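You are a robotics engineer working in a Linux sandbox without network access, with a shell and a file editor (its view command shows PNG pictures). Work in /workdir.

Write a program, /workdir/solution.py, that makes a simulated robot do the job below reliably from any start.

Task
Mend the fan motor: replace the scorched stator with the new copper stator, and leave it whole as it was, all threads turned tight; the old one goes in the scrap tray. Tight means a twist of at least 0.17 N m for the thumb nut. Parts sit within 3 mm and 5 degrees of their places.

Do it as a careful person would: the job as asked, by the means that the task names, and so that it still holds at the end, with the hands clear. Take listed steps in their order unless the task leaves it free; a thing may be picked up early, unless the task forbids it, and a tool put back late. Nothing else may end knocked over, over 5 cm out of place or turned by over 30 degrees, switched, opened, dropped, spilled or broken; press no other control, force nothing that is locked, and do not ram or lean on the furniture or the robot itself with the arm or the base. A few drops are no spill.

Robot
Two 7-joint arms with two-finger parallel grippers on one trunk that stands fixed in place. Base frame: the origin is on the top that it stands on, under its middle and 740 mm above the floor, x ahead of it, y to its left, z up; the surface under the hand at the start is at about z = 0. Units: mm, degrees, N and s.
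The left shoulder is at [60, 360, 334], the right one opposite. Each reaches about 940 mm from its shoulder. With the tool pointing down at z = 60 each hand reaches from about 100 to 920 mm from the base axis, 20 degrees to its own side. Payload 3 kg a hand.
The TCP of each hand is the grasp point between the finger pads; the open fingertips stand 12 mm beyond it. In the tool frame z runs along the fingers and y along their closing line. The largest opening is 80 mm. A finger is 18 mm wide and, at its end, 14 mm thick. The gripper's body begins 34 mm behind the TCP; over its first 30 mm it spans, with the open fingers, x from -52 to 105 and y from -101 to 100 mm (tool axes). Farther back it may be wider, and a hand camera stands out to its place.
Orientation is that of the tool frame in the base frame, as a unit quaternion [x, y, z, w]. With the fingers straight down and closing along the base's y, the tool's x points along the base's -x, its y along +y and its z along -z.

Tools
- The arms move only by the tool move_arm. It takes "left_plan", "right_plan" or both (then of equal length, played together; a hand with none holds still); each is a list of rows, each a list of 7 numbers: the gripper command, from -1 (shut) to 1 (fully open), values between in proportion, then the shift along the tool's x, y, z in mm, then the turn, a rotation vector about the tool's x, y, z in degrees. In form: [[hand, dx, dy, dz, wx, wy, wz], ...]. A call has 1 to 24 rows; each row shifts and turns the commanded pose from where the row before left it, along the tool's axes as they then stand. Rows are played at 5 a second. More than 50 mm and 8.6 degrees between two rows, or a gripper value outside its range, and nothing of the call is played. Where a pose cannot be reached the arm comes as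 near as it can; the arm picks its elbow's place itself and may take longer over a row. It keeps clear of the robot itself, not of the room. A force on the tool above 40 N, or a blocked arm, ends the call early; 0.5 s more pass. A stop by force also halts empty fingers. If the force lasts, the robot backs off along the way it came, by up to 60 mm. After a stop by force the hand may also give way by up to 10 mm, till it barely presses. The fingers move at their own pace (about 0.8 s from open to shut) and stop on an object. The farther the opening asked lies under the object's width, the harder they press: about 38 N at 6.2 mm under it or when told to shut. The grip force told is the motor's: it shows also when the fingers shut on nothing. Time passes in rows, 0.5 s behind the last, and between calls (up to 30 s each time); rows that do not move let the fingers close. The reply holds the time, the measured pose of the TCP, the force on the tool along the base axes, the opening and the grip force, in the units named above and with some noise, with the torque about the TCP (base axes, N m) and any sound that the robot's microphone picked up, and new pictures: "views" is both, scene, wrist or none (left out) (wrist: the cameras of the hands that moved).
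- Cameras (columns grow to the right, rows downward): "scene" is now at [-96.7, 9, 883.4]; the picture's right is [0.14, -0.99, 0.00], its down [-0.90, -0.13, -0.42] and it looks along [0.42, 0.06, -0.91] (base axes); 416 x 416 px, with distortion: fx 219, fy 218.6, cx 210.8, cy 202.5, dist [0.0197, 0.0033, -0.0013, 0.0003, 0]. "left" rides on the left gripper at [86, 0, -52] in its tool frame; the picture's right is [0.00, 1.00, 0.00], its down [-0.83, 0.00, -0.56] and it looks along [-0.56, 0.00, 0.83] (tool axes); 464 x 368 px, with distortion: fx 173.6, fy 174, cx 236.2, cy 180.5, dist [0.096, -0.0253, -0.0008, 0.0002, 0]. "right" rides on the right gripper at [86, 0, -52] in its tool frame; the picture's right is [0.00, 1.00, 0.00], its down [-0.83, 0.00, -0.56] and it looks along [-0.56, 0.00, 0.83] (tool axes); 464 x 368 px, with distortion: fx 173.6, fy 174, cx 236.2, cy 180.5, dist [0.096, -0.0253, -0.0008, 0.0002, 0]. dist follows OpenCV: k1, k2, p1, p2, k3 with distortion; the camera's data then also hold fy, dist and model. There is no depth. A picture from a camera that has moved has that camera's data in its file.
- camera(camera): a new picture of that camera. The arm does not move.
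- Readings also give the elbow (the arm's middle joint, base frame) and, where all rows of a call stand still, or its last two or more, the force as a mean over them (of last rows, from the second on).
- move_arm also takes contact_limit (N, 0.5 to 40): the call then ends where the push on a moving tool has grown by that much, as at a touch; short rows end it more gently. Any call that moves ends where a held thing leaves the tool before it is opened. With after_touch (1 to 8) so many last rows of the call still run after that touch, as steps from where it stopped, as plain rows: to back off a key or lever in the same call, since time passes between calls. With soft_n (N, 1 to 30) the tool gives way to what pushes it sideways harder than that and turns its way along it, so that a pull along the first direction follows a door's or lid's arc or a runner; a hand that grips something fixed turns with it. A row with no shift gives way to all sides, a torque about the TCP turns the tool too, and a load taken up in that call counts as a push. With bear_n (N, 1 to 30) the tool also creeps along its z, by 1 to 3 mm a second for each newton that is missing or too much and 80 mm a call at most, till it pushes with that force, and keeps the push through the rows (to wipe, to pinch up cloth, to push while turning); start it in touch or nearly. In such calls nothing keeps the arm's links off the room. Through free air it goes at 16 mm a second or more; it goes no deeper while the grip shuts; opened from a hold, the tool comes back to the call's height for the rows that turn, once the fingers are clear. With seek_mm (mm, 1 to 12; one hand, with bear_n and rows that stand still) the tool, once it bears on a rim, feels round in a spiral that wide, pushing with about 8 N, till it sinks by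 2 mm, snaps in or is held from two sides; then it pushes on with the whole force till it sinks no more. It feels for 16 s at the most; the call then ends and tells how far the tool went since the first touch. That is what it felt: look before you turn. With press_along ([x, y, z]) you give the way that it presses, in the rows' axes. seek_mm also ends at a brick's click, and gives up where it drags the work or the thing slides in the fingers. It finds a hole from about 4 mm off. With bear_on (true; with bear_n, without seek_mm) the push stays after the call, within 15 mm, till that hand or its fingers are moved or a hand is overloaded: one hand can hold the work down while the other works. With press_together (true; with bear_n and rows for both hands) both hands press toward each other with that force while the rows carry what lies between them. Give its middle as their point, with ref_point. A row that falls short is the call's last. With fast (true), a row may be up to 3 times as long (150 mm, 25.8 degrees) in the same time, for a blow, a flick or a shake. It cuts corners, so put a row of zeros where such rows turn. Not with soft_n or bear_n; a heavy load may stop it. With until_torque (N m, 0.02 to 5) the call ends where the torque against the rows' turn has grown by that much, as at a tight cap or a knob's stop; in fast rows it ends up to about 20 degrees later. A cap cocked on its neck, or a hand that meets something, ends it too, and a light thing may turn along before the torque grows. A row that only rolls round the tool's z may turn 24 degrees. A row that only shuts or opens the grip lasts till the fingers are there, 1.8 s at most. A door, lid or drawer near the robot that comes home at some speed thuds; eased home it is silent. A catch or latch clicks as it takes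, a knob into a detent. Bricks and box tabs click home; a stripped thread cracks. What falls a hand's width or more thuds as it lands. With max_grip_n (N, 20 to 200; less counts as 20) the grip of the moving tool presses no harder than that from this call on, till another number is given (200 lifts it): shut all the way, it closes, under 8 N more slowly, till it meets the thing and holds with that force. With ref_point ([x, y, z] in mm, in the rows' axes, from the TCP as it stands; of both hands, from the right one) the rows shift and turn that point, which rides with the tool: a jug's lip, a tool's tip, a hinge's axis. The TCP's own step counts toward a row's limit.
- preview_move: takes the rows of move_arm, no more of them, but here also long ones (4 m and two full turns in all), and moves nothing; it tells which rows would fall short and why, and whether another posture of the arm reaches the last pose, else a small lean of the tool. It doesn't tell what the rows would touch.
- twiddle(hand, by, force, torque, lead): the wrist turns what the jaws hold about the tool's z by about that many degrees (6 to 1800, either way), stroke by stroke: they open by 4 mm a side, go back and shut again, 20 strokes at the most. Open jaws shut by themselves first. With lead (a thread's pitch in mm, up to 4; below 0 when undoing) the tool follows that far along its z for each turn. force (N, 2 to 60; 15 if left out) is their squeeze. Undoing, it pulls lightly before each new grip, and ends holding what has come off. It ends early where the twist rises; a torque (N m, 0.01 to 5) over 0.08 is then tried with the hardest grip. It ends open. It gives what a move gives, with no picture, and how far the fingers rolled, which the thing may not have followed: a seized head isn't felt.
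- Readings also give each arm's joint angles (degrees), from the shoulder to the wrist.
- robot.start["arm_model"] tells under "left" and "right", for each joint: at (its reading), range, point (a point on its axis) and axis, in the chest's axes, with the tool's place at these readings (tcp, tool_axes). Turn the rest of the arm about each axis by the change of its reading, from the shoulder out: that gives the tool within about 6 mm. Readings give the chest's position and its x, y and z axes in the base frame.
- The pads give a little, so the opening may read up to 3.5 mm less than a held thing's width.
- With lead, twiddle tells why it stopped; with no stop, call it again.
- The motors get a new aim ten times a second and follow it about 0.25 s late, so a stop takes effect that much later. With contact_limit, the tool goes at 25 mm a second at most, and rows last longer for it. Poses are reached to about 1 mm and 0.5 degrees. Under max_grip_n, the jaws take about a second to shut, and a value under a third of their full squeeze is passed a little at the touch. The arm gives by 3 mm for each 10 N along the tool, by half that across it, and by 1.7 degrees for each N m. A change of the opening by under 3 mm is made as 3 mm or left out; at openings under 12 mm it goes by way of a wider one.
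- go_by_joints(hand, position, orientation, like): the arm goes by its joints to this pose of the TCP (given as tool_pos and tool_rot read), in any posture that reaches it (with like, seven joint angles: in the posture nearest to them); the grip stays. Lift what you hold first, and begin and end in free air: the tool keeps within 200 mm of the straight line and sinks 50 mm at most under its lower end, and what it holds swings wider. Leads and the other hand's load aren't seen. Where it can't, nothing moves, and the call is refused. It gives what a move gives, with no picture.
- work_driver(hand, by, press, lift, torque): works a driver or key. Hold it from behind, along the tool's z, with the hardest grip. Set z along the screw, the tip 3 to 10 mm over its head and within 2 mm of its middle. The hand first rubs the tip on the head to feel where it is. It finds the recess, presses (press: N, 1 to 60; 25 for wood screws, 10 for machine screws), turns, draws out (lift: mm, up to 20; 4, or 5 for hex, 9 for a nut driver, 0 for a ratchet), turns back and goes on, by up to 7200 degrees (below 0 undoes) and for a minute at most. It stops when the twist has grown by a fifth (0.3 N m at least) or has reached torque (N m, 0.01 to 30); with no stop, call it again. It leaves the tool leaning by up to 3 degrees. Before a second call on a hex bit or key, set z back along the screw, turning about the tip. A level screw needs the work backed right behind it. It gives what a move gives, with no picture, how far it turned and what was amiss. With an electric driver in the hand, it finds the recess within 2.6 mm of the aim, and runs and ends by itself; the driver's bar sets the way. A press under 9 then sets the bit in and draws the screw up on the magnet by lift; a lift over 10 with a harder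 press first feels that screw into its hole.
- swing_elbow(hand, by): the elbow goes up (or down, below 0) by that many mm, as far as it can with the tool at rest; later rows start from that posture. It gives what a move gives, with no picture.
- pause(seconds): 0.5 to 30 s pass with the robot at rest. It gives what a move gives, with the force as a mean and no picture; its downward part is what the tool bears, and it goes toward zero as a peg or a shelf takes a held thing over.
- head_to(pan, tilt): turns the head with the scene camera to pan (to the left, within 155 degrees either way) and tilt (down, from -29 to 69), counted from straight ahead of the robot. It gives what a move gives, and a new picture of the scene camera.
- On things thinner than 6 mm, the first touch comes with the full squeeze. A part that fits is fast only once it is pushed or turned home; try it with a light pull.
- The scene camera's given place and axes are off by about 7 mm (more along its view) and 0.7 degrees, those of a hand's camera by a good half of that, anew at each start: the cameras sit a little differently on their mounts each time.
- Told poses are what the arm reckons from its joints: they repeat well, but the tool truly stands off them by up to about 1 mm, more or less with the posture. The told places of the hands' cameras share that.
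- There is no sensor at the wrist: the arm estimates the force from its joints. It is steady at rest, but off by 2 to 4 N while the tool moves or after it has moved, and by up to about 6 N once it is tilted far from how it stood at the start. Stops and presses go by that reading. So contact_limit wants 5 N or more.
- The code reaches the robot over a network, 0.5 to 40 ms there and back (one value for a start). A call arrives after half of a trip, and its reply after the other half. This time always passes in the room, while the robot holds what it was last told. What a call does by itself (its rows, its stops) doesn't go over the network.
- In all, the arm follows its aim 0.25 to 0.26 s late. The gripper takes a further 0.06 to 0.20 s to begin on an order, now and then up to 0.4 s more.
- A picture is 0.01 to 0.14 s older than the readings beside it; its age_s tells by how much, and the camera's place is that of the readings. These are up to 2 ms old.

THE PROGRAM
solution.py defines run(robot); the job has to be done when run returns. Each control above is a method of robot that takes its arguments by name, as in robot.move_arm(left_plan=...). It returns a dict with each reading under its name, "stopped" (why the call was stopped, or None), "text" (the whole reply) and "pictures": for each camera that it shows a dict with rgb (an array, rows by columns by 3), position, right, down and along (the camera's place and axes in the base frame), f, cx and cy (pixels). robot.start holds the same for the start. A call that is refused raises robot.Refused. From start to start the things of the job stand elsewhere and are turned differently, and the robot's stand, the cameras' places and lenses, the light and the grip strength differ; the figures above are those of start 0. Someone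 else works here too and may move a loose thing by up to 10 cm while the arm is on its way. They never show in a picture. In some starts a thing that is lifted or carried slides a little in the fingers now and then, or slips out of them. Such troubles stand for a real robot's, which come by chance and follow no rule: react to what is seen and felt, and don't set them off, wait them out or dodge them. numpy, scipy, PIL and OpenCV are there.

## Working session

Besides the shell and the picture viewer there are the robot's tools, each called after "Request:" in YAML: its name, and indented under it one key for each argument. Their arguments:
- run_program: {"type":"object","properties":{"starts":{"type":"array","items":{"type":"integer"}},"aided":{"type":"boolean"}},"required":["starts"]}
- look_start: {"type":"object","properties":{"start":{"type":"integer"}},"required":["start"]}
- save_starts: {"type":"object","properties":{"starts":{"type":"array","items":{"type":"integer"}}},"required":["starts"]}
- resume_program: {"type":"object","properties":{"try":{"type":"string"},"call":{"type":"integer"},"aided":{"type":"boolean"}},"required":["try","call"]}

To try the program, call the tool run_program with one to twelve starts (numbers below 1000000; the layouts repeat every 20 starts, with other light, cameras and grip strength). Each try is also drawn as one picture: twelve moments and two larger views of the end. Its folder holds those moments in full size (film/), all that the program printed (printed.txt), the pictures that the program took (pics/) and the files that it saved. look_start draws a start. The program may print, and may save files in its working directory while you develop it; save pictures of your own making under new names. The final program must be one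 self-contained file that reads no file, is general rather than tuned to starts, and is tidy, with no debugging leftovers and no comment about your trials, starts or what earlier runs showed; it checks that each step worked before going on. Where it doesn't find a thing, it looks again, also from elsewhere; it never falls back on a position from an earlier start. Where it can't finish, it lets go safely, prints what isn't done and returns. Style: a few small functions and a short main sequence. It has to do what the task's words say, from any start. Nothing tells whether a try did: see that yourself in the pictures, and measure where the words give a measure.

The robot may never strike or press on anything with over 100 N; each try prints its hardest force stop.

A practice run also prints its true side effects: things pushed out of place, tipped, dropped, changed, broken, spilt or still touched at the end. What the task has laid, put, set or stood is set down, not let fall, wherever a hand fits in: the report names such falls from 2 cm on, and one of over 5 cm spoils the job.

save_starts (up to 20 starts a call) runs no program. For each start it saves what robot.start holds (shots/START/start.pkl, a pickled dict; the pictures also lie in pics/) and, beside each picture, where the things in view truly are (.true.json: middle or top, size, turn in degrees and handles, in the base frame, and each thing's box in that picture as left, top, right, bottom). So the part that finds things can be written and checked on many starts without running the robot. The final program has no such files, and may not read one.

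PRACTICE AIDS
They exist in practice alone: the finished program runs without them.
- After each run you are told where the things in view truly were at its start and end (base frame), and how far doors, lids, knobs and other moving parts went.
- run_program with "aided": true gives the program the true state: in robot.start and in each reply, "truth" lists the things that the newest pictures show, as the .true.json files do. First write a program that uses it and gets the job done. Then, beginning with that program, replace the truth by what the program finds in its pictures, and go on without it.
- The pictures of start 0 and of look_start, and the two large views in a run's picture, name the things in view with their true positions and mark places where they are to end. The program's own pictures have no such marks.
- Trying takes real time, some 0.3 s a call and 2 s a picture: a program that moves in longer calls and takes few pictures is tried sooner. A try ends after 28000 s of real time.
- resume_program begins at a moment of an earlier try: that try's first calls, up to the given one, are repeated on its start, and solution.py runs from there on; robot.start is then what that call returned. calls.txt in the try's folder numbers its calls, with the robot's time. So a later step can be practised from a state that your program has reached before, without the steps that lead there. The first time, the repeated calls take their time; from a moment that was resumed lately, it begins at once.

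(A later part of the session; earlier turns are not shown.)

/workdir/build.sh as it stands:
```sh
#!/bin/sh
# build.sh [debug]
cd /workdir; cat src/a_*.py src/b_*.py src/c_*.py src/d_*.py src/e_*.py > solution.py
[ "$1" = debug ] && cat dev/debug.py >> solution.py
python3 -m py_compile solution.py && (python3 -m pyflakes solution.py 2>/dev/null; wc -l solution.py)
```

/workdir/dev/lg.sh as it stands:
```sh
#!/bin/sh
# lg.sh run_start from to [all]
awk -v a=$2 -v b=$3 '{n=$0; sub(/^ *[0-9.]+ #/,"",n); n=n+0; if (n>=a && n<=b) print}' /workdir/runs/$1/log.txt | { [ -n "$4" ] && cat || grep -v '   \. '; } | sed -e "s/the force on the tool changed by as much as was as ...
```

Request:
run_program:
  starts: [80,81,82,83,84,85,86,87,88,89,90,91]
  aided: true

```text
start 80: the program ran to its end; ended at 1404 s after 719 calls; force stops 0; side effects: none; picture: runs/043_start80/film.png
truly, at the start (base frame, mm): motor base middle [255.0, 141.0, 52.0], turned -132.0 degrees; copper stator middle [314.0, -30.0, 20.0], turned 19.0 degrees; bearing bracket middle [255.0, 141.0, 82.0], turned -132.0 degrees; thumb nut middle [287.0, 176.0, 101.0], turned -132.0 degrees; thumb nut middle [223.0, 105.0, 101.0], turned -132.0 degrees; scorched stator middle [255.0, 141.0, 47.0], turned -132.0 degrees; scrap top [290.0, -170.0, 4.0], turned -90.0 degrees; fan motor leaflet middle [558.0, 180.0, 133.0], turned -100.0 degrees; rotor block middle [360.0, 270.0, 10.0], turned -90.0 degrees
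truly, at the end (base frame, mm): motor base middle [258.0, 138.0, 52.0], turned -133.0 degrees; copper stator middle [258.0, 138.0, 47.0], turned -42.0 degrees; rotor middle [258.0, 138.0, 71.0], turned -87.0 degrees; bearing bracket middle [258.0, 138.0, 82.0], turned -133.0 degrees; thumb nut middle [290.0, 173.0, 101.0], turned -123.0 degrees; thumb nut middle [225.0, 103.0, 101.0], turned -120.0 degrees; scorched stator middle [292.0, -170.0, 24.0], turned -15.0 degrees; scrap top [290.0, -170.0, 4.0], turned -90.0 degrees
Trying again: the rotor slipped out of the fingers.
Trying again: the bracket is not where it was.
Trying again: the thumb nut slipped out of the fingers.

start 81: the program ran to its end; ended at 1196 s after 645 calls; force stops 0; side effects: none; picture: runs/043_start81/film.png
truly, at the start (base frame, mm): motor base middle [325.0, -93.0, 52.0], turned -94.0 degrees; copper stator middle [164.0, -1.0, 20.0], turned 153.0 degrees; bearing bracket middle [325.0, -93.0, 82.0], turned -94.0 degrees; thumb nut middle [329.0, -45.0, 101.0], turned -94.0 degrees; thumb nut middle [322.0, -141.0, 101.0], turned -94.0 degrees; scorched stator middle [325.0, -93.0, 47.0], turned -94.0 degrees; scrap top [170.0, -135.0, 4.0], turned -50.0 degrees; fan motor leaflet middle [562.0, 2.0, 133.0], turned -88.0 degrees; iron yoke middle [380.0, -540.0, 12.0], turned -90.0 degrees; fibre spacer middle [292.0, -498.0, 20.0], turned -90.0 degrees; primary coil middle [290.0, -405.0, 14.0], turned -90.0 degrees; fibre spacer middle [292.0, -582.0, 20.0], turned -90.0 degrees; transformer leaflet middle [569.0, -750.0, 133.0], turned -90.0 degrees; spacer board middle [250.0, -540.0, 9.0], turned -90.0 degrees; transformer core middle [275.0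, -750.0, 75.0], turned -90.0 degrees
truly, at the end (base frame, mm): motor base middle [326.0, -93.0, 52.0], turned -95.0 degrees; copper stator middle [326.0, -94.0, 47.0], turned 85.0 degrees; rotor middle [326.0, -94.0, 71.0], turned -96.0 degrees; bearing bracket middle [326.0, -94.0, 82.0], turned -95.0 degrees; thumb nut middle [330.0, -45.0, 101.0], turned 63.0 degrees; thumb nut middle [322.0, -141.0, 101.0], turned -92.0 degrees; scorched stator middle [171.0, -135.0, 24.0], turned -125.0 degrees; scrap top [170.0, -135.0, 4.0], turned -50.0 degrees
Trying again: the thumb nut slipped out of the fingers.
Trying again: the bracket slipped out of the fingers.

start 82: the program ran to its end; ended at 1388 s after 765 calls; force stops 0; side effects: none; picture: runs/043_start82/film.png
truly, at the start (base frame, mm): motor base middle [329.0, 26.0, 52.0], turned -60.0 degrees; copper stator middle [203.0, -127.0, 20.0], turned 124.0 degrees; bearing bracket middle [329.0, 26.0, 82.0], turned -60.0 degrees; thumb nut middle [305.0, 67.0, 101.0], turned -60.0 degrees; scorched stator middle [329.0, 26.0, 47.0], turned -60.0 degrees; scrap top [240.0, -270.0, 4.0], turned -90.0 degrees; fan motor leaflet middle [526.0, -65.0, 133.0], turned -87.0 degrees; scrap tray middle [240.0, -270.0, 11.0], turned -90.0 degrees; primary coil middle [290.0, -505.0, 14.0], turned -90.0 degrees; iron yoke middle [380.0, -640.0, 12.0], turned -90.0 degrees; fibre spacer middle [292.0, -598.0, 20.0], turned -90.0 degrees; rotor block middle [310.0, 170.0, 10.0], turned -90.0 degrees
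truly, at the end (base frame, mm): motor base middle [328.0, 24.0, 52.0], turned -61.0 degrees; copper stator middle [328.0, 24.0, 47.0], turned 119.0 degrees; rotor middle [328.0, 24.0, 71.0], turned -106.0 degrees; bearing bracket middle [328.0, 24.0, 82.0], turned -60.0 degrees; thumb nut middle [304.0, 66.0, 101.0], turned 113.0 degrees; thumb nut middle [351.0, -18.0, 101.0], turned 106.0 degrees; scorched stator middle [240.0, -270.0, 24.0], turned -120.0 degrees; scrap top [240.0, -270.0, 4.0], turned -90.0 degrees
Trying again: the thumb nut slipped out of the fingers.
Trying again: the rotor slipped out of the fingers.
Trying again: the scorched stator slipped out of the fingers.
Trying again: the new stator slipped out of the fingers.

start 83: the program ran to its end; ended at 1510 s after 794 calls; force stops 0; side effects: none; picture: runs/043_start83/film.png
truly, at the start (base frame, mm): motor base middle [328.0, 31.0, 52.0], turned -117.0 degrees; copper stator middle [190.0, 109.0, 20.0], turned -106.0 degrees; bearing bracket middle [328.0, 31.0, 82.0], turned -117.0 degrees; thumb nut middle [350.0, 74.0, 101.0], turned -117.0 degrees; thumb nut middle [306.0, -11.0, 101.0], turned -117.0 degrees; scorched stator middle [328.0, 31.0, 47.0], turned -117.0 degrees; scrap top [112.0, -154.0, 4.0], turned -42.0 degrees; fan motor leaflet middle [534.0, 99.0, 133.0], turned -91.0 degrees; rotor block middle [310.0, 220.0, 10.0], turned -90.0 degrees
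truly, at the end (base frame, mm): motor base middle [328.0, 31.0, 52.0], turned -117.0 degrees; copper stator middle [328.0, 31.0, 47.0], turned -117.0 degrees; rotor middle [328.0, 31.0, 71.0], turned -117.0 degrees; bearing bracket middle [327.0, 31.0, 82.0], turned -117.0 degrees; thumb nut middle [350.0, 74.0, 101.0], turned -8.0 degrees; thumb nut middle [306.0, -12.0, 101.0], turned 157.0 degrees; scorched stator middle [112.0, -154.0, 24.0], turned -146.0 degrees; scrap top [112.0, -154.0, 4.0], turned -42.0 degrees
Trying again: the thumb nut slipped out of the fingers.
Trying again: the thumb nut slipped out of the fingers.
Trying again: the scorched stator slipped out of the fingers.

start 84: the program ran to its end; ended at 1788 s after 822 calls; force stops 0; side effects: none; picture: runs/043_start84/film.png
truly, at the start (base frame, mm): motor base middle [350.0, 82.0, 52.0], turned -113.0 degrees; copper stator middle [195.0, 81.0, 20.0], turned -16.0 degrees; bearing bracket middle [350.0, 82.0, 82.0], turned -113.0 degrees; thumb nut middle [369.0, 126.0, 101.0], turned -113.0 degrees; thumb nut middle [331.0, 38.0, 101.0], turned -113.0 degrees; scorched stator middle [350.0, 82.0, 47.0], turned -113.0 degrees; scrap top [187.0, -114.0, 4.0], turned 146.0 degrees; fan motor leaflet middle [556.0, 171.0, 133.0], turned -87.0 degrees; rotor block middle [360.0, 270.0, 10.0], turned -90.0 degrees
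truly, at the end (base frame, mm): motor base middle [351.0, 80.0, 52.0], turned -113.0 degrees; copper stator middle [351.0, 80.0, 47.0], turned -23.0 degrees; rotor middle [351.0, 81.0, 71.0], turned -67.0 degrees; bearing bracket middle [352.0, 80.0, 82.0], turned -113.0 degrees; thumb nut middle [369.0, 125.0, 101.0], turned -179.0 degrees; thumb nut middle [333.0, 36.0, 101.0], turned -85.0 degrees; scorched stator middle [188.0, -114.0, 24.0], turned -109.0 degrees; scrap top [187.0, -114.0, 4.0], turned 146.0 degrees
Trying again: the thumb nut slipped out of the fingers.
Trying again: the fingers did not close on the thumb nut.
Trying again: the rotor slipped out of the fingers.
Trying again: the right hand fell short of [362. 277. 106.  65. -55.   0.].
Trying again: the right hand was stopped: stopped in row 2 (right hand): the arm was blocked; the commanded pose is now the measured one.

start 85: the program ran to its end; ended at 1542 s after 790 calls; force stops 0; side effects: none; picture: runs/043_start85/film.png
truly, at the start (base frame, mm): motor base middle [150.0, 51.0, 52.0], turned -80.0 degrees; copper stator middle [298.0, -19.0, 20.0], turned 18.0 degrees; bearing bracket middle [150.0, 51.0, 82.0], turned -80.0 degrees; thumb nut middle [141.0, 98.0, 101.0], turned -80.0 degrees; thumb nut middle [158.0, 3.0, 101.0], turned -80.0 degrees; scorched stator middle [150.0, 51.0, 47.0], turned -80.0 degrees; scrap top [290.0, -170.0, 4.0], turned -90.0 degrees; fan motor leaflet middle [579.0, 51.0, 133.0], turned -91.0 degrees; rotor block middle [360.0, 270.0, 10.0], turned -90.0 degrees; scrap tray middle [290.0, -170.0, 11.0], turned -90.0 degrees; primary coil middle [340.0, -405.0, 14.0], turned -90.0 degrees
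truly, at the end (base frame, mm): motor base middle [149.0, 50.0, 52.0], turned -79.0 degrees; copper stator middle [149.0, 51.0, 47.0], turned -79.0 degrees; rotor middle [149.0, 51.0, 71.0], turned -78.0 degrees; bearing bracket middle [150.0, 51.0, 82.0], turned -79.0 degrees; thumb nut middle [140.0, 97.0, 101.0], turned 24.0 degrees; thumb nut middle [158.0, 3.0, 101.0], turned -160.0 degrees; scorched stator middle [291.0, -169.0, 24.0], turned -14.0 degrees; scrap top [290.0, -170.0, 4.0], turned -90.0 degrees
Trying again: the thumb nut slipped out of the fingers.
Trying again: the bracket slipped out of the fingers.
Trying again: the new stator slipped out of the fingers.
Trying again: the bracket is not where it was.
Trying again: the thumb nut slipped out of the fingers.

start 86: the program ran to its end; ended at 1624 s after 802 calls; force stops 0; side effects: none; picture: runs/043_start86/film.png
truly, at the start (base frame, mm): motor base middle [321.0, 120.0, 52.0], turned -59.0 degrees; copper stator middle [328.0, -43.0, 20.0], turned 142.0 degrees; rotor middle [321.0, 120.0, 71.0], turned -59.0 degrees; bearing bracket middle [321.0, 120.0, 82.0], turned -59.0 degrees; thumb nut middle [297.0, 161.0, 101.0], turned -59.0 degrees; thumb nut middle [346.0, 79.0, 101.0], turned -59.0 degrees; scorched stator middle [321.0, 120.0, 47.0], turned -59.0 degrees; scrap top [290.0, -170.0, 4.0], turned -90.0 degrees; fan motor leaflet middle [579.0, 121.0, 133.0], turned -90.0 degrees; rotor block middle [360.0, 270.0, 10.0], turned -90.0 degrees; scrap tray middle [290.0, -170.0, 11.0], turned -90.0 degrees
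truly, at the end (base frame, mm): motor base middle [321.0, 119.0, 52.0], turned -59.0 degrees; copper stator middle [321.0, 119.0, 47.0], turned -149.0 degrees; rotor middle [321.0, 118.0, 71.0], turned 120.0 degrees; bearing bracket middle [321.0, 118.0, 82.0], turned -60.0 degrees; thumb nut middle [297.0, 160.0, 101.0], turned 54.0 degrees; thumb nut middle [346.0, 77.0, 101.0], turned -52.0 degrees; scorched stator middle [291.0, -171.0, 24.0], turned -15.0 degrees; scrap top [290.0, -170.0, 4.0], turned -90.0 degrees
Trying again: the thumb nut slipped out of the fingers.
Trying again: the rotor slipped out of the fingers.

start 87: the program ran to its end; ended at 1170 s after 675 calls; force stops 0; side effects: none; picture: runs/043_start87/film.png
truly, at the start (base frame, mm): motor base middle [188.0, 139.0, 52.0], turned -115.0 degrees; copper stator middle [295.0, -67.0, 20.0], turned -169.0 degrees; bearing bracket middle [188.0, 139.0, 82.0], turned -115.0 degrees; thumb nut middle [208.0, 182.0, 101.0], turned -115.0 degrees; thumb nut middle [168.0, 95.0, 101.0], turned -115.0 degrees; scorched stator middle [188.0, 139.0, 47.0], turned -115.0 degrees; scrap top [152.0, -163.0, 4.0], turned -132.0 degrees; fan motor leaflet middle [570.0, -41.0, 133.0], turned -99.0 degrees; rotor block middle [360.0, 170.0, 10.0], turned -90.0 degrees
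truly, at the end (base frame, mm): motor base middle [187.0, 139.0, 52.0], turned -115.0 degrees; copper stator middle [187.0, 139.0, 47.0], turned 155.0 degrees; rotor middle [187.0, 138.0, 71.0], turned -115.0 degrees; bearing bracket middle [186.0, 139.0, 82.0], turned -115.0 degrees; thumb nut middle [208.0, 182.0, 101.0], turned 156.0 degrees; thumb nut middle [167.0, 95.0, 101.0], turned -158.0 degrees; scorched stator middle [152.0, -163.0, 24.0], turned -116.0 degrees; scrap top [152.0, -163.0, 4.0], turned -132.0 degrees
Trying again: the thumb nut slipped out of the fingers.
Trying again: the thumb nut slipped out of the fingers.

start 88: the program ran to its end; ended at 1406 s after 756 calls; force stops 0; side effects: none; picture: runs/043_start88/film.png
truly, at the start (base frame, mm): motor base middle [180.0, 78.0, 52.0], turned -97.0 degrees; copper stator middle [393.0, -25.0, 20.0], turned 146.0 degrees; bearing bracket middle [180.0, 78.0, 82.0], turned -97.0 degrees; scorched stator middle [180.0, 78.0, 47.0], turned -97.0 degrees; scrap top [261.0, -87.0, 4.0], turned -23.0 degrees; fan motor leaflet middle [623.0, -5.0, 133.0], turned -93.0 degrees; rotor block middle [360.0, 270.0, 10.0], turned -90.0 degrees; scrap tray middle [261.0, -87.0, 11.0], turned -23.0 degrees
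truly, at the end (base frame, mm): motor base middle [180.0, 77.0, 52.0], turned -97.0 degrees; copper stator middle [180.0, 77.0, 47.0], turned 173.0 degrees; rotor middle [180.0, 77.0, 71.0], turned -110.0 degrees; bearing bracket middle [180.0, 77.0, 82.0], turned -97.0 degrees; thumb nut middle [186.0, 125.0, 101.0], turned 24.0 degrees; thumb nut middle [174.0, 30.0, 101.0], turned 125.0 degrees; scorched stator middle [262.0, -87.0, 24.0], turned -98.0 degrees; scrap top [261.0, -87.0, 4.0], turned -23.0 degrees
Trying again: the thumb nut slipped out of the fingers.
Trying again: the rotor slipped out of the fingers.

start 89: the program ran to its end; ended at 1118 s after 627 calls; force stops 0; side effects: none; picture: runs/043_start89/film.png
truly, at the start (base frame, mm): motor base middle [326.0, -11.0, 52.0], turned -86.0 degrees; copper stator middle [160.0, -42.0, 20.0], turned -56.0 degrees; bearing bracket middle [326.0, -11.0, 82.0], turned -86.0 degrees; scorched stator middle [326.0, -11.0, 47.0], turned -86.0 degrees; scrap top [240.0, -220.0, 4.0], turned -90.0 degrees; fan motor leaflet middle [558.0, 38.0, 133.0], turned -93.0 degrees; rotor block middle [310.0, 220.0, 10.0], turned -90.0 degrees
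truly, at the end (base frame, mm): motor base middle [325.0, -11.0, 52.0], turned -87.0 degrees; copper stator middle [325.0, -12.0, 47.0], turned -87.0 degrees; bearing bracket middle [325.0, -12.0, 82.0], turned -87.0 degrees; thumb nut middle [322.0, 37.0, 101.0], turned 112.0 degrees; thumb nut middle [328.0, -59.0, 101.0], turned 99.0 degrees; scorched stator middle [240.0, -220.0, 24.0], turned -90.0 degrees; scrap top [240.0, -220.0, 4.0], turned -90.0 degrees
Trying again: the thumb nut slipped out of the fingers.
Trying again: the bracket slipped out of the fingers.

start 90: the program ran to its end; ended at 1174 s after 684 calls; force stops 1, the hardest at 40 N; side effects: none; picture: runs/043_start90/film.png
truly, at the start (base frame, mm): motor base middle [166.0, 67.0, 52.0], turned -113.0 degrees; copper stator middle [324.0, 27.0, 20.0], turned -29.0 degrees; bearing bracket middle [166.0, 67.0, 82.0], turned -113.0 degrees; thumb nut middle [185.0, 111.0, 101.0], turned -113.0 degrees; thumb nut middle [147.0, 22.0, 101.0], turned -113.0 degrees; scorched stator middle [166.0, 67.0, 47.0], turned -113.0 degrees; scrap top [290.0, -170.0, 4.0], turned -90.0 degrees; fan motor leaflet middle [542.0, 160.0, 133.0], turned -100.0 degrees; rotor block middle [360.0, 270.0, 10.0], turned -90.0 degrees; scrap tray middle [290.0, -170.0, 11.0], turned -90.0 degrees; primary coil middle [340.0, -405.0, 14.0], turned -90.0 degrees
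truly, at the end (base frame, mm): motor base middle [180.0, 57.0, 52.0], turned -112.0 degrees; copper stator middle [180.0, 57.0, 47.0], turned -22.0 degrees; rotor middle [179.0, 57.0, 71.0], turned -99.0 degrees; bearing bracket middle [180.0, 57.0, 82.0], turned -112.0 degrees; thumb nut middle [198.0, 102.0, 101.0], turned 51.0 degrees; thumb nut middle [161.0, 13.0, 101.0], turned 160.0 degrees; scorched stator middle [291.0, -170.0, 24.0], turned -105.0 degrees; scrap top [290.0, -170.0, 4.0], turned -90.0 degrees
Trying again: the thumb nut slipped out of the fingers.
Trying again: I cannot get at the thumb nut.
Trying again: the scorched stator slipped out of the fingers.

start 91: the program ran to its end; ended at 1056 s after 610 calls; force stops 0; side effects: none; picture: runs/043_start91/film.png
truly, at the start (base frame, mm): motor base middle [311.0, 105.0, 52.0], turned -103.0 degrees; copper stator middle [184.0, -38.0, 20.0], turned 22.0 degrees; bearing bracket middle [311.0, 105.0, 82.0], turned -103.0 degrees; scorched stator middle [311.0, 105.0, 47.0], turned -103.0 degrees; scrap top [153.0, 123.0, 4.0], turned 8.0 degrees; fan motor leaflet middle [529.0, 166.0, 133.0], turned -93.0 degrees; rotor block middle [310.0, 320.0, 10.0], turned -90.0 degrees
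truly, at the end (base frame, mm): motor base middle [310.0, 104.0, 52.0], turned -102.0 degrees; copper stator middle [310.0, 104.0, 47.0], turned -13.0 degrees; rotor middle [310.0, 104.0, 71.0], turned -102.0 degrees; bearing bracket middle [310.0, 104.0, 82.0], turned -102.0 degrees; thumb nut middle [320.0, 151.0, 101.0], turned -34.0 degrees; thumb nut middle [300.0, 57.0, 101.0], turned -78.0 degrees; scorched stator middle [153.0, 122.0, 24.0], turned -112.0 degrees; scrap top [153.0, 123.0, 4.0], turned 8.0 degrees
Trying again: the bracket slipped out of the fingers.
Trying again: the thumb nut slipped out of the fingers.
```

```bash
cd /workdir && for s in 80 82 84 86 88; do echo == $s; grep -v '   \. ' runs/043_start$s/log.txt | grep 'collar' | grep -v 'locate\|LOST' | tail -4 | sed -e 's/  */ /g' | cut -c1-150; done; ls runs/043_start84/ | head -30 | tr '\n' ' '; ls runs/043_start84/pics | tail -4; grep -n 'fell short\|was blocked' runs/043_start84/log.txt | cut -c1-30
```

```text
== 80
 646.5 #355 FOUND collar rotor [-23.0, -23.0, 125.0] tilt 0 fit 0.66 err [ 0.2 -0.9 3.7] yaw 0.0 tilt 0
 773.8 #393 FOUND collar rotor [-167.0, -8.0, 69.0] tilt 0 fit 0.65 err [-0.6 0.1 3.3] yaw 0.0 tilt 0
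 836.0 #416 STEP fit_collar [] cpu 223
== 82
 554.8 #292 FOUND collar rotor [0.0, 0.0, 85.0] tilt 0 fit 0.72 err [-0.9 0.5 3. ] yaw 0.0 tilt 0
1043.3 #520 STEP fit_collar [] cpu 234
== 84
 794.6 #355 FOUND collar rotor [-131.0, -78.0, 12.0] tilt 104 fit 0.59 err [1.6 1.4 2.1] yaw 0.0 tilt 105
 983.6 #407 FOUND collar rotor [192.0, 236.0, 32.0] tilt 76 fit 0.60 err [ 2.2 -0.8 1.6] yaw 0.0 tilt 78
1212.5 #495 FOUND collar rotor [-268.0, -191.0, 67.0] tilt 0 fit 0.65 err [0.4 0.6 3.1] yaw 0.0 tilt 0
1475.7 #619 STEP fit_collar [] cpu 482
== 86
1265.2 #551 spot collar True [0.88] [ 374.1 -2. 0.2 -122. ] err [ 0.1 -2. 0.2] yaw 0.0 tilt 0
1269.0 #554 spot collar True [0.86] [ 372.8 -0.7 -0.9 -122. ] err [-1.2 -0.7 -0.9] yaw 0.0 tilt 0
1271.6 #557 inhand collar fit 0.81 seen [ 0.7 0.2 -13.7 -0. -1.6 0. ] kept [ 0.3 0. -13.4 0. 0. 0. ] err [-1.1 0.3 -0.9] yaw 0.0 tilt 0
1279.4 #564 inhand collar fit 0.80 seen [ -0.3 0.1 -13.2 0. 2.7 0. ] kept [ 0.3 0. -13.4 0. 0. 0. ] err [-0.7 -0. -1.1] yaw 0.0 tilt 0
== 88
 734.6 #368 FOUND collar rotor [10.0, -19.0, 101.0] tilt 33 fit 0.69 err [ 0.8 0.1 -0.2] yaw 0.0 tilt 33
 891.2 #421 FOUND collar rotor [-214.0, 154.0, 66.0] tilt 0 fit 0.65 err [ 1.2 -0.8 0.3] yaw 0.0 tilt 0
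1047.8 #514 STEP fit_collar [] cpu 349
calls.txt film film.png loc25_0197.pkl loc25_0233.pkl loc25_0325.pkl loc25_0355.pkl loc25_0389.pkl loc25_0407.pkl loc25_0471.pkl loc25_0495.pkl loc70_0197.pkl loc70_0224.pkl loc70_0316.pkl loc70_0340.pkl loc70_0389.pkl loc70_0398.pkl loc70_0471.pkl loc70_0495.pkl log.txt pics printed.txt setback_0181.pkl setback_0209.pkl setback_0297.pkl setback_0427.pkl setback_0479.pkl solution.py 879_right.json
879_right.png
880_right.json
880_right.png
493:1046.5 #427 PRINT Trying a
545:1166.2 #478    . r move 19
547:1167.6 #479 PRINT Trying a
```

```bash
cd /workdir && W=170 dev/lg.sh 043_start84 408 480 all | grep -v 'locate\|LOST' | sed -n '1,60p' | cut -c1-175 | grep -v 'pic \[' | head -50
```

```text
1015.3 #410 r move 1 [490.2 -249.4 150.4 156.8 -0.0 -0.1] o 21.8 F [1.0 0.7 -0.3] Tz -0.17 q [13 1 1 148 0 30 -142] 
1018.7 #411 r move 14 [492.6 -200.5 64.1 94.4 19.8 -15.4] o 21.8 F [0.9 -0.5 2.0] Tz -0.08 q [29 18 -8 142 -65 22 -14] 
1020.1 #412 r move 4 cl [493.3 -200.9 49.0 94.6 19.9 -15.4] o 21.8 F [1.5 -0.4 2.3] Tz -0.22 q [29 21 -8 140 -67 21 -11] 
1022.4 #413 r move 9 cl [500.4 -208.6 25.6 94.6 19.9 -15.4] o 21.8 F [0.5 -0.1 0.9] Tz -0.23 q [29 25 -10 138 -71 19 -7] 
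1023.2 #414 r move 1 [500.4 -208.5 25.7 94.6 19.9 -15.4] o 21.8 F [0.5 0.0 0.8] Tz -0.22 q [29 25 -10 138 -71 19 -7] 
1024.3 #415 r move 1 grip [500.4 -208.4 25.7 94.7 20.2 -15.0] o 7.6 F [0.2 -0.1 0.9] Tz -0.22 q [29 25 -9 138 -70 20 -8] 
1024.3 #415 ODD rotor 8 [500.0 -208.0 26.0 95.0 20.0 -15.0] o 7.6 rest 0
1025.0 #416 inhand rotor fit 0.51 seen [-60.2 -0.1 -42.8 -0. 54.5 0. ] kept [-60.6 0. -42.5 0. 55. 0. ] err [ 0.2 0.7 -1.3] yaw 0.0 tilt 78
1026.0 #417 r move 2 [500.7 -208.3 36.0 94.6 20.1 -15.0] o 7.6 F [1.3 -0.1 -1.6] Tz -0.25 q [28 23 -9 139 -68 20 -10] 
1026.8 #418 r move 1 [500.4 -208.6 38.5 94.6 20.1 -15.0] o 7.6 F [1.1 -0.4 -1.0] Tz -0.25 q [28 23 -9 139 -68 20 -11] 
1027.7 #420 r move 1 [500.1 -209.0 48.7 94.6 20.1 -15.0] o 7.6 F [1.5 -1.1 -2.1] Tz -0.25 q [28 21 -8 140 -66 21 -13] 
1031.1 #421 r move 14 [500.1 -208.7 219.7 94.3 -0.2 -0.2] o 7.6 F [1.4 -0.3 -1.4] Tz -0.24 q [-5 -4 24 142 3 42 -77] 
1032.5 #422 r go_b 0 {'hand': 'right'} [500.3 -208.4 219.6 94.8 0.1 0.1] o 7.6 F [0.3 0.6 -1.0] Tz -0.19 q [16 -4 3 142 0 42 -76] 
1038.3 #423 r move 24 [385.6 45.7 120.0 94.7 0.1 -0.1] o 7.6 F [0.4 0.1 -0.7] Tz -0.14 q [39 16 11 133 -6 30 -38] 
1043.7 #424 r move 24 [361.0 291.1 120.3 68.7 -48.2 0.2] o 7.6 F [-0.9 -0.3 -0.7] Tz -0.29 q [56 43 10 113 1 -24 -9] 
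1044.8 #425 r move 2 [371.7 295.7 122.1 65.2 -55.0 0.0] o 7.6 F [-1.1 1.5 0.6] Tz -0.32 q [60 46 5 111 2 -32 -5] 
1045.7 #426 spot rotor block True [0.96] [361.6 277.2 1.1 -99.8] err [1.6 0.2 1.1] yaw 0.2 tilt 0
1046.5 #427 r move 4 [371.7 295.8 122.2 65.2 -55.0 0.0] o 7.6 F [-0.9 1.6 0.7] Tz -0.31 q [60 46 5 111 2 -32 -5] ['right hand out of reach approached as far as the arm ca
1046.5 #427 PRINT Trying again: the right hand fell short of [362. 277. 106. 65. -55. 0.].
1047.5 #429 r move 24 [371.0 295.2 120.8 65.2 -55.0 0.0] o 7.6 F [-0.3 1.7 0.5] Tz -0.29 q [62 46 2 111 0 -33 -1] ['right hand out of reach approached as far as the arm c
1048.3 #430 r move 19 [373.6 291.7 120.8 64.8 -54.5 0.4] o 7.6 F [-1.5 2.0 0.0] Tz -0.38 q [60 45 4 112 0 -32 -3] ['right hand out of reach approached as far as the arm c
1049.7 #432 r move 24 [374.2 289.8 118.7 64.8 -54.5 0.4] o 7.6 F [-1.3 1.2 0.5] Tz -0.3 q [60 46 4 112 0 -33 -3] ['right hand out of reach approached as far as the arm ca
1050.4 #433 r move 24 [375.1 287.5 117.0 65.2 -54.1 -0.0] o 7.6 F [-1.3 1.2 -0.2] Tz -0.28 q [60 45 4 112 0 -32 -3] ['right hand out of reach approached as far as the arm
1051.2 #434 r move 1 [375.2 287.7 112.5 65.2 -54.1 -0.0] o 7.6 F [-0.8 -0.2 0.3] Tz -0.22 q [60 46 4 112 0 -33 -3] 
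1051.2 #435 preview row 4 (row 4: the arm would meet the robot's body; short by 28.0 mm and 1.0 degrees; another posture of the arm reaches the last pose)
1052.5 #437 r move 24 [375.1 287.7 112.7 65.2 -54.1 -0.0] o 7.6 F [-0.8 -0.2 0.2] Tz -0.23 q [60 46 4 112 0 -33 -3] ['right hand out of reach approached as far as the arm
1053.3 #438 r move 19 [373.5 285.4 113.3 65.5 -53.6 0.3] o 7.6 F [0.2 0.7 -0.6] Tz -0.21 q [58 46 6 113 0 -32 -6] ['right hand out of reach approached as far as the arm c
1054.3 #440 r move 24 [373.1 283.6 113.0 65.5 -53.6 0.3] o 7.6 F [0.1 0.6 -0.5] Tz -0.26 q [58 46 6 113 0 -32 -5] ['right hand out of reach approached as far as the arm c
1055.0 #441 r move 24 [374.7 279.5 113.5 65.3 -53.2 0.5] o 7.6 F [0.3 0.8 -1.0] Tz -0.18 q [57 45 6 114 0 -32 -5] ['right hand out of reach approached as far as the arm c
1055.8 #442 r move 6 [377.0 274.7 114.4 65.1 -53.2 0.6] o 7.6 F [-0.3 1.8 -0.7] Tz -0.31 q [56 45 7 115 0 -32 -5] ['right hand out of reach approached as far as the arm c
1055.8 #443 preview row 2 3 4 (row 2: the arm would meet the other arm; short by 3.0 mm and 3.0 degrees; no clear posture reaches the last pose from here)
1059.5 #445 r move 14 [276.2 403.5 88.1 90.2 -55.0 -0.6] o 7.6 F [-0.3 1.4 0.4] Tz -0.28 q [50 63 25 90 -23 -19 -12] 
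1060.5 #446 r move 2 [275.9 403.5 88.2 90.1 -54.9 -0.4] o 7.6 F [-0.3 1.4 0.5] Tz -0.29 q [50 63 25 90 -23 -19 -12] 
1063.0 #447 r move 10 cl [276.8 404.2 75.1 89.9 -54.5 0.1] o 7.6 F [-0.6 1.5 2.8] Tz -0.19 q [50 64 25 89 -23 -19 -12] ["stopped in row 10: TOUCH
1064.5 #448 r move 4 cl [275.5 403.8 75.3 90.1 -55.1 -0.3] o 7.6 F [-0.5 1.4 0.8] Tz -0.07 q [50 64 25 89 -23 -20 -13] ["stopped in row 4: TOUCH
1064.5 #448 lower True [-0.5 -0.2 1.3 0.1 -0.1 -0.3]
1065.9 #449 r move 1 [276.0 404.6 75.1 90.1 -55.1 -0.3] o 20.5 F [-0.1 1.8 0.4] Tz -0.15 q [50 65 25 89 -23 -20 -13] 
1067.2 #450 r move 4 [275.5 403.5 130.2 90.1 -55.0 -0.1] o 20.5 F [-1.6 0.9 0.2] Tz -0.24 q [48 57 26 94 -22 -17 -11] 
1068.3 #451 r move 1 [276.2 403.6 150.8 90.0 -55.1 -0.2] o 20.5 F [-1.1 1.4 0.2] Tz -0.32 q [48 54 27 95 -22 -16 -11] 
1073.7 #452 r move 24 [272.4 80.6 150.0 102.0 -11.4 -0.1] o 20.5 F [-0.3 1.1 1.3] Tz -0.17 q [-6 16 65 145 -19 20 -27] 
1077.6 #453 r move 17 [271.6 0.0 400.5 105.0 -0.3 0.1] o 20.5 F [-0.5 -0.2 -1.3] Tz -0.23 q [-66 37 135 133 -25 76 -23] 
1078.8 #454 r move 3 [271.5 0.2 399.8 105.1 0.2 -0.1] o 20.5 F [0.1 -0.2 -0.5] Tz -0.21 q [-66 37 135 133 -25 77 -22] 
1083.5 #455 r go_b 0 {'hand': 'right'} [270.7 0.0 399.7 104.9 0.1 0.1] o 20.5 F [0.6 -0.8 0.0] Tz -0.16 q [58 -25 1 134 0 70 -45] 
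1084.7 #456 r move 3 [269.5 0.0 400.4 104.9 0.1 0.1] o 20.5 F [0.5 -0.9 -0.5] Tz -0.17 q [58 -25 1 134 0 71 -45] 
1087.7 #457 r go_b 0 {'hand': 'right'} [467.0 -470.1 744.7 30.1 -0.2 -0.1] o 20.5 F [0.0 -0.4 1.1] Tz -0.23 q [52 0 -66 52 0 127 -44] 
1090.8 #458 r go_b 0 {'hand': 'right'} [270.0 -0.3 399.4 104.7 0.0 0.0] o 20.5 F [1.0 -0.6 0.1] Tz -0.18 q [58 -25 0 134 0 70 -45] 
1091.9 #459 r move 1 [270.0 -0.3 399.4 104.7 0.0 0.0] o 79.9 F [1.2 -0.5 0.0] Tz -0.18 q [58 -25 0 134 0 70 -45] 
1097.5 #460 r move 24 [299.5 215.2 190.3 48.3 0.0 -0.1] o 79.9 F [0.6 0.2 0.6] Tz -0.17 q [63 22 4 110 -2 47 20] 
1101.0 #461 r move 15 [321.8 393.3 190.1 -1.0 0.2 -0.0] o 79.9 F [-0.2 -0.6 -0.2] Tz -0.16 q [72 61 -4 42 4 75 70] 
1104.7 #463 r move 11 [342.3 385.7 189.8 59.1 0.1 0.1] o 79.9 F [-1.6 0.1 0.9] Tz -0.24 q [67 61 3 42 -3 76 11] 
```

```bash
cd /workdir && cp -r src src_v043 && ./build.sh && python3 dev/unused.py; grep -n -i 'truth\|debug\|open(\|pickle\|practice\|trial' solution.py; grep -n 'print(' solution.py
```

```text
1725 solution.py
dups []
1541:            print(f"Trying again: {setback}.")
1723:        print(f"Giving up: {setback}. Not done: {'; '.join(step[0] for step in steps)}.")
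```

Request:
run_program:
  starts: [112,113,114,115,116,117,118,119,120,121,122,123]

```text
start 112: the program ran to its end; ended at 970 s after 584 calls; force stops 0; side effects: none; picture: runs/044_start112/film.png
truly, at the start (base frame, mm): motor base middle [357.0, 27.0, 52.0], turned -81.0 degrees; copper stator middle [137.0, 230.0, 20.0], turned -144.0 degrees; rotor middle [357.0, 27.0, 71.0], turned -81.0 degrees; bearing bracket middle [357.0, 27.0, 82.0], turned -81.0 degrees; thumb nut middle [350.0, 75.0, 101.0], turned -81.0 degrees; thumb nut middle [364.0, -20.0, 101.0], turned -81.0 degrees; scorched stator middle [357.0, 27.0, 47.0], turned -81.0 degrees; scrap top [290.0, -170.0, 4.0], turned -90.0 degrees; fan motor leaflet middle [614.0, 146.0, 133.0], turned -92.0 degrees; rotor block middle [360.0, 270.0, 10.0], turned -90.0 degrees; primary coil middle [340.0, -405.0, 14.0], turned -90.0 degrees; iron yoke middle [430.0, -540.0, 12.0], turned -90.0 degrees; fibre spacer middle [342.0, -498.0, 20.0], turned -90.0 degrees; scrap tray middle [290.0, -170.0, 11.0], turned -90.0 degrees
truly, at the end (base frame, mm): motor base middle [357.0, 28.0, 52.0], turned -83.0 degrees; copper stator middle [357.0, 28.0, 47.0], turned -173.0 degrees; rotor middle [357.0, 28.0, 71.0], turned -82.0 degrees; bearing bracket middle [358.0, 28.0, 82.0], turned -83.0 degrees; thumb nut middle [351.0, 76.0, 101.0], turned 128.0 degrees; thumb nut middle [363.0, -19.0, 101.0], turned 87.0 degrees; scorched stator middle [290.0, -169.0, 24.0], turned -60.0 degrees; scrap top [290.0, -170.0, 4.0], turned -90.0 degrees

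start 113: the program ran to its end; ended at 935 s after 584 calls; force stops 0; side effects: none; picture: runs/044_start113/film.png
truly, at the start (base frame, mm): motor base middle [247.0, 114.0, 52.0], turned -148.0 degrees; copper stator middle [142.0, -125.0, 20.0], turned -147.0 degrees; bearing bracket middle [247.0, 114.0, 82.0], turned -148.0 degrees; thumb nut middle [287.0, 140.0, 101.0], turned -148.0 degrees; thumb nut middle [206.0, 89.0, 101.0], turned -148.0 degrees; scorched stator middle [247.0, 114.0, 47.0], turned -148.0 degrees; scrap top [296.0, -106.0, 4.0], turned 174.0 degrees; fan motor leaflet middle [570.0, 83.0, 133.0], turned -78.0 degrees; rotor block middle [360.0, 270.0, 10.0], turned -90.0 degrees
truly, at the end (base frame, mm): motor base middle [245.0, 115.0, 52.0], turned -148.0 degrees; copper stator middle [245.0, 114.0, 47.0], turned -58.0 degrees; rotor middle [245.0, 115.0, 71.0], turned -148.0 degrees; bearing bracket middle [245.0, 115.0, 82.0], turned -148.0 degrees; thumb nut middle [286.0, 140.0, 101.0], turned 149.0 degrees; thumb nut middle [205.0, 89.0, 101.0], turned -26.0 degrees; scorched stator middle [296.0, -106.0, 24.0], turned -126.0 degrees; scrap top [296.0, -106.0, 4.0], turned 174.0 degrees

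start 114: the program ran to its end; ended at 917 s after 570 calls; force stops 0; side effects: none; picture: runs/044_start114/film.png
truly, at the start (base frame, mm): motor base middle [154.0, 110.0, 52.0], turned -64.0 degrees; copper stator middle [295.0, -182.0, 20.0], turned 55.0 degrees; bearing bracket middle [154.0, 110.0, 82.0], turned -64.0 degrees; thumb nut middle [134.0, 153.0, 101.0], turned -64.0 degrees; thumb nut middle [175.0, 67.0, 101.0], turned -64.0 degrees; scorched stator middle [154.0, 110.0, 47.0], turned -64.0 degrees; scrap top [149.0, -122.0, 4.0], turned -115.0 degrees; fan motor leaflet middle [554.0, 96.0, 133.0], turned -89.0 degrees
truly, at the end (base frame, mm): motor base middle [156.0, 111.0, 52.0], turned -65.0 degrees; copper stator middle [156.0, 111.0, 47.0], turned 25.0 degrees; rotor middle [156.0, 111.0, 71.0], turned -65.0 degrees; bearing bracket middle [156.0, 112.0, 82.0], turned -65.0 degrees; thumb nut middle [135.0, 154.0, 101.0], turned -18.0 degrees; thumb nut middle [176.0, 68.0, 101.0], turned 155.0 degrees; scorched stator middle [151.0, -119.0, 24.0], turned -69.0 degrees; scrap top [149.0, -122.0, 4.0], turned -115.0 degrees

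start 115: the program ran to its end; ended at 811 s after 519 calls; force stops 0; side effects: none; picture: runs/044_start115/film.png
truly, at the start (base frame, mm): motor base middle [200.0, 91.0, 52.0], turned -140.0 degrees; copper stator middle [416.0, 62.0, 20.0], turned 101.0 degrees; bearing bracket middle [200.0, 91.0, 82.0], turned -140.0 degrees; thumb nut middle [237.0, 122.0, 101.0], turned -140.0 degrees; thumb nut middle [163.0, 60.0, 101.0], turned -140.0 degrees; scorched stator middle [200.0, 91.0, 47.0], turned -140.0 degrees; scrap top [283.0, -85.0, 4.0], turned 21.0 degrees; fan motor leaflet middle [582.0, 53.0, 133.0], turned -95.0 degrees; rotor block middle [360.0, 170.0, 10.0], turned -90.0 degrees
truly, at the end (base frame, mm): motor base middle [203.0, 87.0, 52.0], turned -141.0 degrees; copper stator middle [203.0, 86.0, 47.0], turned 129.0 degrees; rotor middle [203.0, 86.0, 71.0], turned -141.0 degrees; bearing bracket middle [203.0, 86.0, 82.0], turned -141.0 degrees; thumb nut middle [240.0, 117.0, 101.0], turned 59.0 degrees; thumb nut middle [166.0, 57.0, 101.0], turned -134.0 degrees; scorched stator middle [283.0, -87.0, 24.0], turned -145.0 degrees; scrap top [283.0, -85.0, 4.0], turned 21.0 degrees

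start 116: the program ran to its end; ended at 1140 s after 641 calls; force stops 0; side effects: none; picture: runs/044_start116/film.png
truly, at the start (base frame, mm): motor base middle [372.0, 55.0, 52.0], turned -39.0 degrees; copper stator middle [136.0, 179.0, 20.0], turned 169.0 degrees; rotor middle [372.0, 55.0, 71.0], turned -39.0 degrees; bearing bracket middle [372.0, 55.0, 82.0], turned -39.0 degrees; thumb nut middle [409.0, 25.0, 101.0], turned -39.0 degrees; scorched stator middle [372.0, 55.0, 47.0], turned -39.0 degrees; scrap top [186.0, 35.0, 4.0], turned 144.0 degrees; fan motor leaflet middle [602.0, 175.0, 133.0], turned -85.0 degrees; rotor block middle [360.0, 270.0, 10.0], turned -90.0 degrees
truly, at the end (base frame, mm): motor base middle [372.0, 60.0, 52.0], turned -39.0 degrees; copper stator middle [373.0, 60.0, 47.0], turned -129.0 degrees; rotor middle [372.0, 61.0, 71.0], turned -39.0 degrees; bearing bracket middle [373.0, 60.0, 82.0], turned -39.0 degrees; thumb nut middle [335.0, 90.0, 101.0], turned 179.0 degrees; thumb nut middle [410.0, 30.0, 101.0], turned -139.0 degrees; scorched stator middle [187.0, 34.0, 24.0], turned -36.0 degrees; scrap top [186.0, 35.0, 4.0], turned 144.0 degrees
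Trying again: the fingers did not close on the thumb nut.

start 117: the program ran to its end; ended at 928 s after 577 calls; force stops 0; side effects: none; picture: runs/044_start117/film.png
truly, at the start (base frame, mm): motor base middle [317.0, 25.0, 52.0], turned -149.0 degrees; copper stator middle [161.0, -117.0, 20.0], turned -32.0 degrees; bearing bracket middle [317.0, 25.0, 82.0], turned -149.0 degrees; thumb nut middle [358.0, 50.0, 101.0], turned -149.0 degrees; thumb nut middle [276.0, 0.0, 101.0], turned -149.0 degrees; scorched stator middle [317.0, 25.0, 47.0], turned -149.0 degrees; scrap top [290.0, -170.0, 4.0], turned -90.0 degrees; fan motor leaflet middle [588.0, 162.0, 133.0], turned -97.0 degrees; rotor block middle [360.0, 270.0, 10.0], turned -90.0 degrees; primary coil middle [340.0, -405.0, 14.0], turned -90.0 degrees; scrap tray middle [290.0, -170.0, 11.0], turned -90.0 degrees
truly, at the end (base frame, mm): motor base middle [317.0, 23.0, 52.0], turned -148.0 degrees; copper stator middle [317.0, 23.0, 47.0], turned -58.0 degrees; rotor middle [317.0, 23.0, 71.0], turned -149.0 degrees; thrust collar middle [317.0, 23.0, 82.0], turned -149.0 degrees; bearing bracket middle [317.0, 23.0, 82.0], turned -148.0 degrees; thumb nut middle [358.0, 49.0, 101.0], turned 52.0 degrees; thumb nut middle [276.0, -2.0, 101.0], turned 29.0 degrees; scorched stator middle [292.0, -170.0, 24.0], turned -15.0 degrees; scrap top [290.0, -170.0, 4.0], turned -90.0 degrees

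start 118: the program ran to its end; ended at 849 s after 568 calls; force stops 0; side effects: none; picture: runs/044_start118/film.png
truly, at the start (base frame, mm): motor base middle [229.0, 136.0, 52.0], turned -65.0 degrees; copper stator middle [417.0, 77.0, 20.0], turned -39.0 degrees; bearing bracket middle [229.0, 136.0, 82.0], turned -65.0 degrees; thumb nut middle [209.0, 179.0, 101.0], turned -65.0 degrees; thumb nut middle [249.0, 92.0, 101.0], turned -65.0 degrees; scorched stator middle [229.0, 136.0, 47.0], turned -65.0 degrees; scrap top [290.0, -70.0, 4.0], turned -90.0 degrees; rotor block middle [360.0, 370.0, 10.0], turned -90.0 degrees; fan motor leaflet middle [603.0, 250.0, 133.0], turned -95.0 degrees
truly, at the end (base frame, mm): motor base middle [227.0, 134.0, 52.0], turned -64.0 degrees; copper stator middle [227.0, 134.0, 47.0], turned 116.0 degrees; rotor middle [227.0, 134.0, 71.0], turned -65.0 degrees; bearing bracket middle [227.0, 134.0, 82.0], turned -64.0 degrees; thumb nut middle [206.0, 177.0, 101.0], turned 18.0 degrees; thumb nut middle [248.0, 91.0, 101.0], turned -131.0 degrees; scorched stator middle [290.0, -71.0, 24.0], turned -29.0 degrees; scrap top [290.0, -70.0, 4.0], turned -90.0 degrees

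start 119: the program ran to its end; ended at 971 s after 613 calls; force stops 0; side effects: none; picture: runs/044_start119/film.png
truly, at the start (base frame, mm): motor base middle [47.0, 167.0, 52.0], turned -19.0 degrees; copper stator middle [144.0, 1.0, 20.0], turned -136.0 degrees; bearing bracket middle [47.0, 167.0, 82.0], turned -19.0 degrees; thumb nut middle [2.0, 183.0, 101.0], turned -19.0 degrees; thumb nut middle [92.0, 152.0, 101.0], turned -19.0 degrees; scorched stator middle [47.0, 167.0, 47.0], turned -19.0 degrees; scrap top [240.0, -120.0, 4.0], turned -90.0 degrees; fan motor leaflet middle [502.0, 158.0, 133.0], turned -88.0 degrees; rotor block middle [310.0, 320.0, 10.0], turned -90.0 degrees
truly, at the end (base frame, mm): motor base middle [63.0, 158.0, 52.0], turned -21.0 degrees; copper stator middle [63.0, 157.0, 47.0], turned 159.0 degrees; rotor middle [63.0, 157.0, 71.0], turned -21.0 degrees; bearing bracket middle [63.0, 158.0, 82.0], turned -21.0 degrees; thumb nut middle [18.0, 175.0, 101.0], turned 33.0 degrees; thumb nut middle [108.0, 140.0, 101.0], turned -42.0 degrees; scorched stator middle [240.0, -120.0, 24.0], turned 30.0 degrees; scrap top [240.0, -120.0, 4.0], turned -90.0 degrees

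start 120: the program ran to its end; ended at 828 s after 517 calls; force stops 0; side effects: none; picture: runs/044_start120/film.png
truly, at the start (base frame, mm): motor base middle [255.0, 141.0, 52.0], turned -132.0 degrees; copper stator middle [314.0, -30.0, 20.0], turned 19.0 degrees; bearing bracket middle [255.0, 141.0, 82.0], turned -132.0 degrees; thumb nut middle [287.0, 176.0, 101.0], turned -132.0 degrees; thumb nut middle [223.0, 105.0, 101.0], turned -132.0 degrees; scorched stator middle [255.0, 141.0, 47.0], turned -132.0 degrees; scrap top [290.0, -170.0, 4.0], turned -90.0 degrees; fan motor leaflet middle [558.0, 180.0, 133.0], turned -100.0 degrees; rotor block middle [360.0, 270.0, 10.0], turned -90.0 degrees
truly, at the end (base frame, mm): motor base middle [257.0, 138.0, 52.0], turned -132.0 degrees; copper stator middle [257.0, 138.0, 47.0], turned -42.0 degrees; rotor middle [257.0, 138.0, 71.0], turned -87.0 degrees; bearing bracket middle [257.0, 138.0, 82.0], turned -133.0 degrees; thumb nut middle [289.0, 173.0, 101.0], turned -51.0 degrees; thumb nut middle [224.0, 102.0, 101.0], turned -6.0 degrees; scorched stator middle [293.0, -171.0, 24.0], turned -15.0 degrees; scrap top [290.0, -170.0, 4.0], turned -90.0 degrees

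start 121: the program ran to its end; ended at 1190 s after 668 calls; force stops 1, the hardest at 40 N; side effects: none; picture: runs/044_start121/film.png
truly, at the start (base frame, mm): motor base middle [325.0, -93.0, 52.0], turned -94.0 degrees; copper stator middle [164.0, -1.0, 20.0], turned 153.0 degrees; bearing bracket middle [325.0, -93.0, 82.0], turned -94.0 degrees; scorched stator middle [325.0, -93.0, 47.0], turned -94.0 degrees; scrap top [170.0, -135.0, 4.0], turned -50.0 degrees; fan motor leaflet middle [562.0, 2.0, 133.0], turned -88.0 degrees; iron yoke middle [380.0, -540.0, 12.0], turned -90.0 degrees; fibre spacer middle [292.0, -498.0, 20.0], turned -90.0 degrees; primary coil middle [290.0, -405.0, 14.0], turned -90.0 degrees; fibre spacer middle [292.0, -582.0, 20.0], turned -90.0 degrees; transformer leaflet middle [569.0, -750.0, 133.0], turned -90.0 degrees; spacer board middle [250.0, -540.0, 9.0], turned -90.0 degrees
truly, at the end (base frame, mm): motor base middle [323.0, -93.0, 52.0], turned -95.0 degrees; copper stator middle [322.0, -93.0, 47.0], turned 85.0 degrees; bearing bracket middle [322.0, -93.0, 82.0], turned -95.0 degrees; thumb nut middle [327.0, -45.0, 101.0], turned 129.0 degrees; thumb nut middle [319.0, -141.0, 101.0], turned -89.0 degrees; scorched stator middle [170.0, -134.0, 24.0], turned -125.0 degrees; scrap top [170.0, -135.0, 4.0], turned -50.0 degrees
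Trying again: the thumb nut slipped out of the fingers.

start 122: the program ran to its end; ended at 943 s after 597 calls; force stops 0; side effects: none; picture: runs/044_start122/film.png
truly, at the start (base frame, mm): motor base middle [329.0, 26.0, 52.0], turned -60.0 degrees; copper stator middle [203.0, -127.0, 20.0], turned 124.0 degrees; bearing bracket middle [329.0, 26.0, 82.0], turned -60.0 degrees; thumb nut middle [305.0, 67.0, 101.0], turned -60.0 degrees; thumb nut middle [353.0, -16.0, 101.0], turned -60.0 degrees; scorched stator middle [329.0, 26.0, 47.0], turned -60.0 degrees; scrap top [240.0, -270.0, 4.0], turned -90.0 degrees; fan motor leaflet middle [526.0, -65.0, 133.0], turned -87.0 degrees; scrap tray middle [240.0, -270.0, 11.0], turned -90.0 degrees; primary coil middle [290.0, -505.0, 14.0], turned -90.0 degrees; rotor block middle [310.0, 170.0, 10.0], turned -90.0 degrees; iron yoke middle [380.0, -640.0, 12.0], turned -90.0 degrees
truly, at the end (base frame, mm): motor base middle [329.0, 27.0, 52.0], turned -62.0 degrees; copper stator middle [330.0, 28.0, 47.0], turned -152.0 degrees; rotor middle [330.0, 27.0, 71.0], turned -62.0 degrees; bearing bracket middle [330.0, 27.0, 82.0], turned -62.0 degrees; thumb nut middle [307.0, 70.0, 101.0], turned 111.0 degrees; thumb nut middle [352.0, -15.0, 101.0], turned 157.0 degrees; scorched stator middle [240.0, -266.0, 24.0], turned -120.0 degrees; scrap top [240.0, -270.0, 4.0], turned -90.0 degrees

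start 123: the program ran to its end; ended at 882 s after 534 calls; force stops 0; side effects: none; picture: runs/044_start123/film.png
truly, at the start (base frame, mm): motor base middle [328.0, 32.0, 52.0], turned -117.0 degrees; copper stator middle [190.0, 110.0, 20.0], turned -105.0 degrees; bearing bracket middle [328.0, 32.0, 82.0], turned -117.0 degrees; thumb nut middle [350.0, 74.0, 101.0], turned -117.0 degrees; thumb nut middle [306.0, -11.0, 101.0], turned -117.0 degrees; scorched stator middle [328.0, 32.0, 47.0], turned -117.0 degrees; scrap top [112.0, -154.0, 4.0], turned -42.0 degrees; fan motor leaflet middle [534.0, 100.0, 133.0], turned -91.0 degrees; rotor block middle [310.0, 220.0, 10.0], turned -90.0 degrees
truly, at the end (base frame, mm): motor base middle [326.0, 33.0, 52.0], turned -117.0 degrees; copper stator middle [325.0, 33.0, 47.0], turned -117.0 degrees; rotor middle [325.0, 33.0, 71.0], turned -116.0 degrees; bearing bracket middle [325.0, 33.0, 82.0], turned -117.0 degrees; thumb nut middle [347.0, 76.0, 101.0], turned 155.0 degrees; thumb nut middle [304.0, -10.0, 101.0], turned 49.0 degrees; scorched stator middle [112.0, -154.0, 24.0], turned -131.0 degrees; scrap top [112.0, -154.0, 4.0], turned -42.0 degrees
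```

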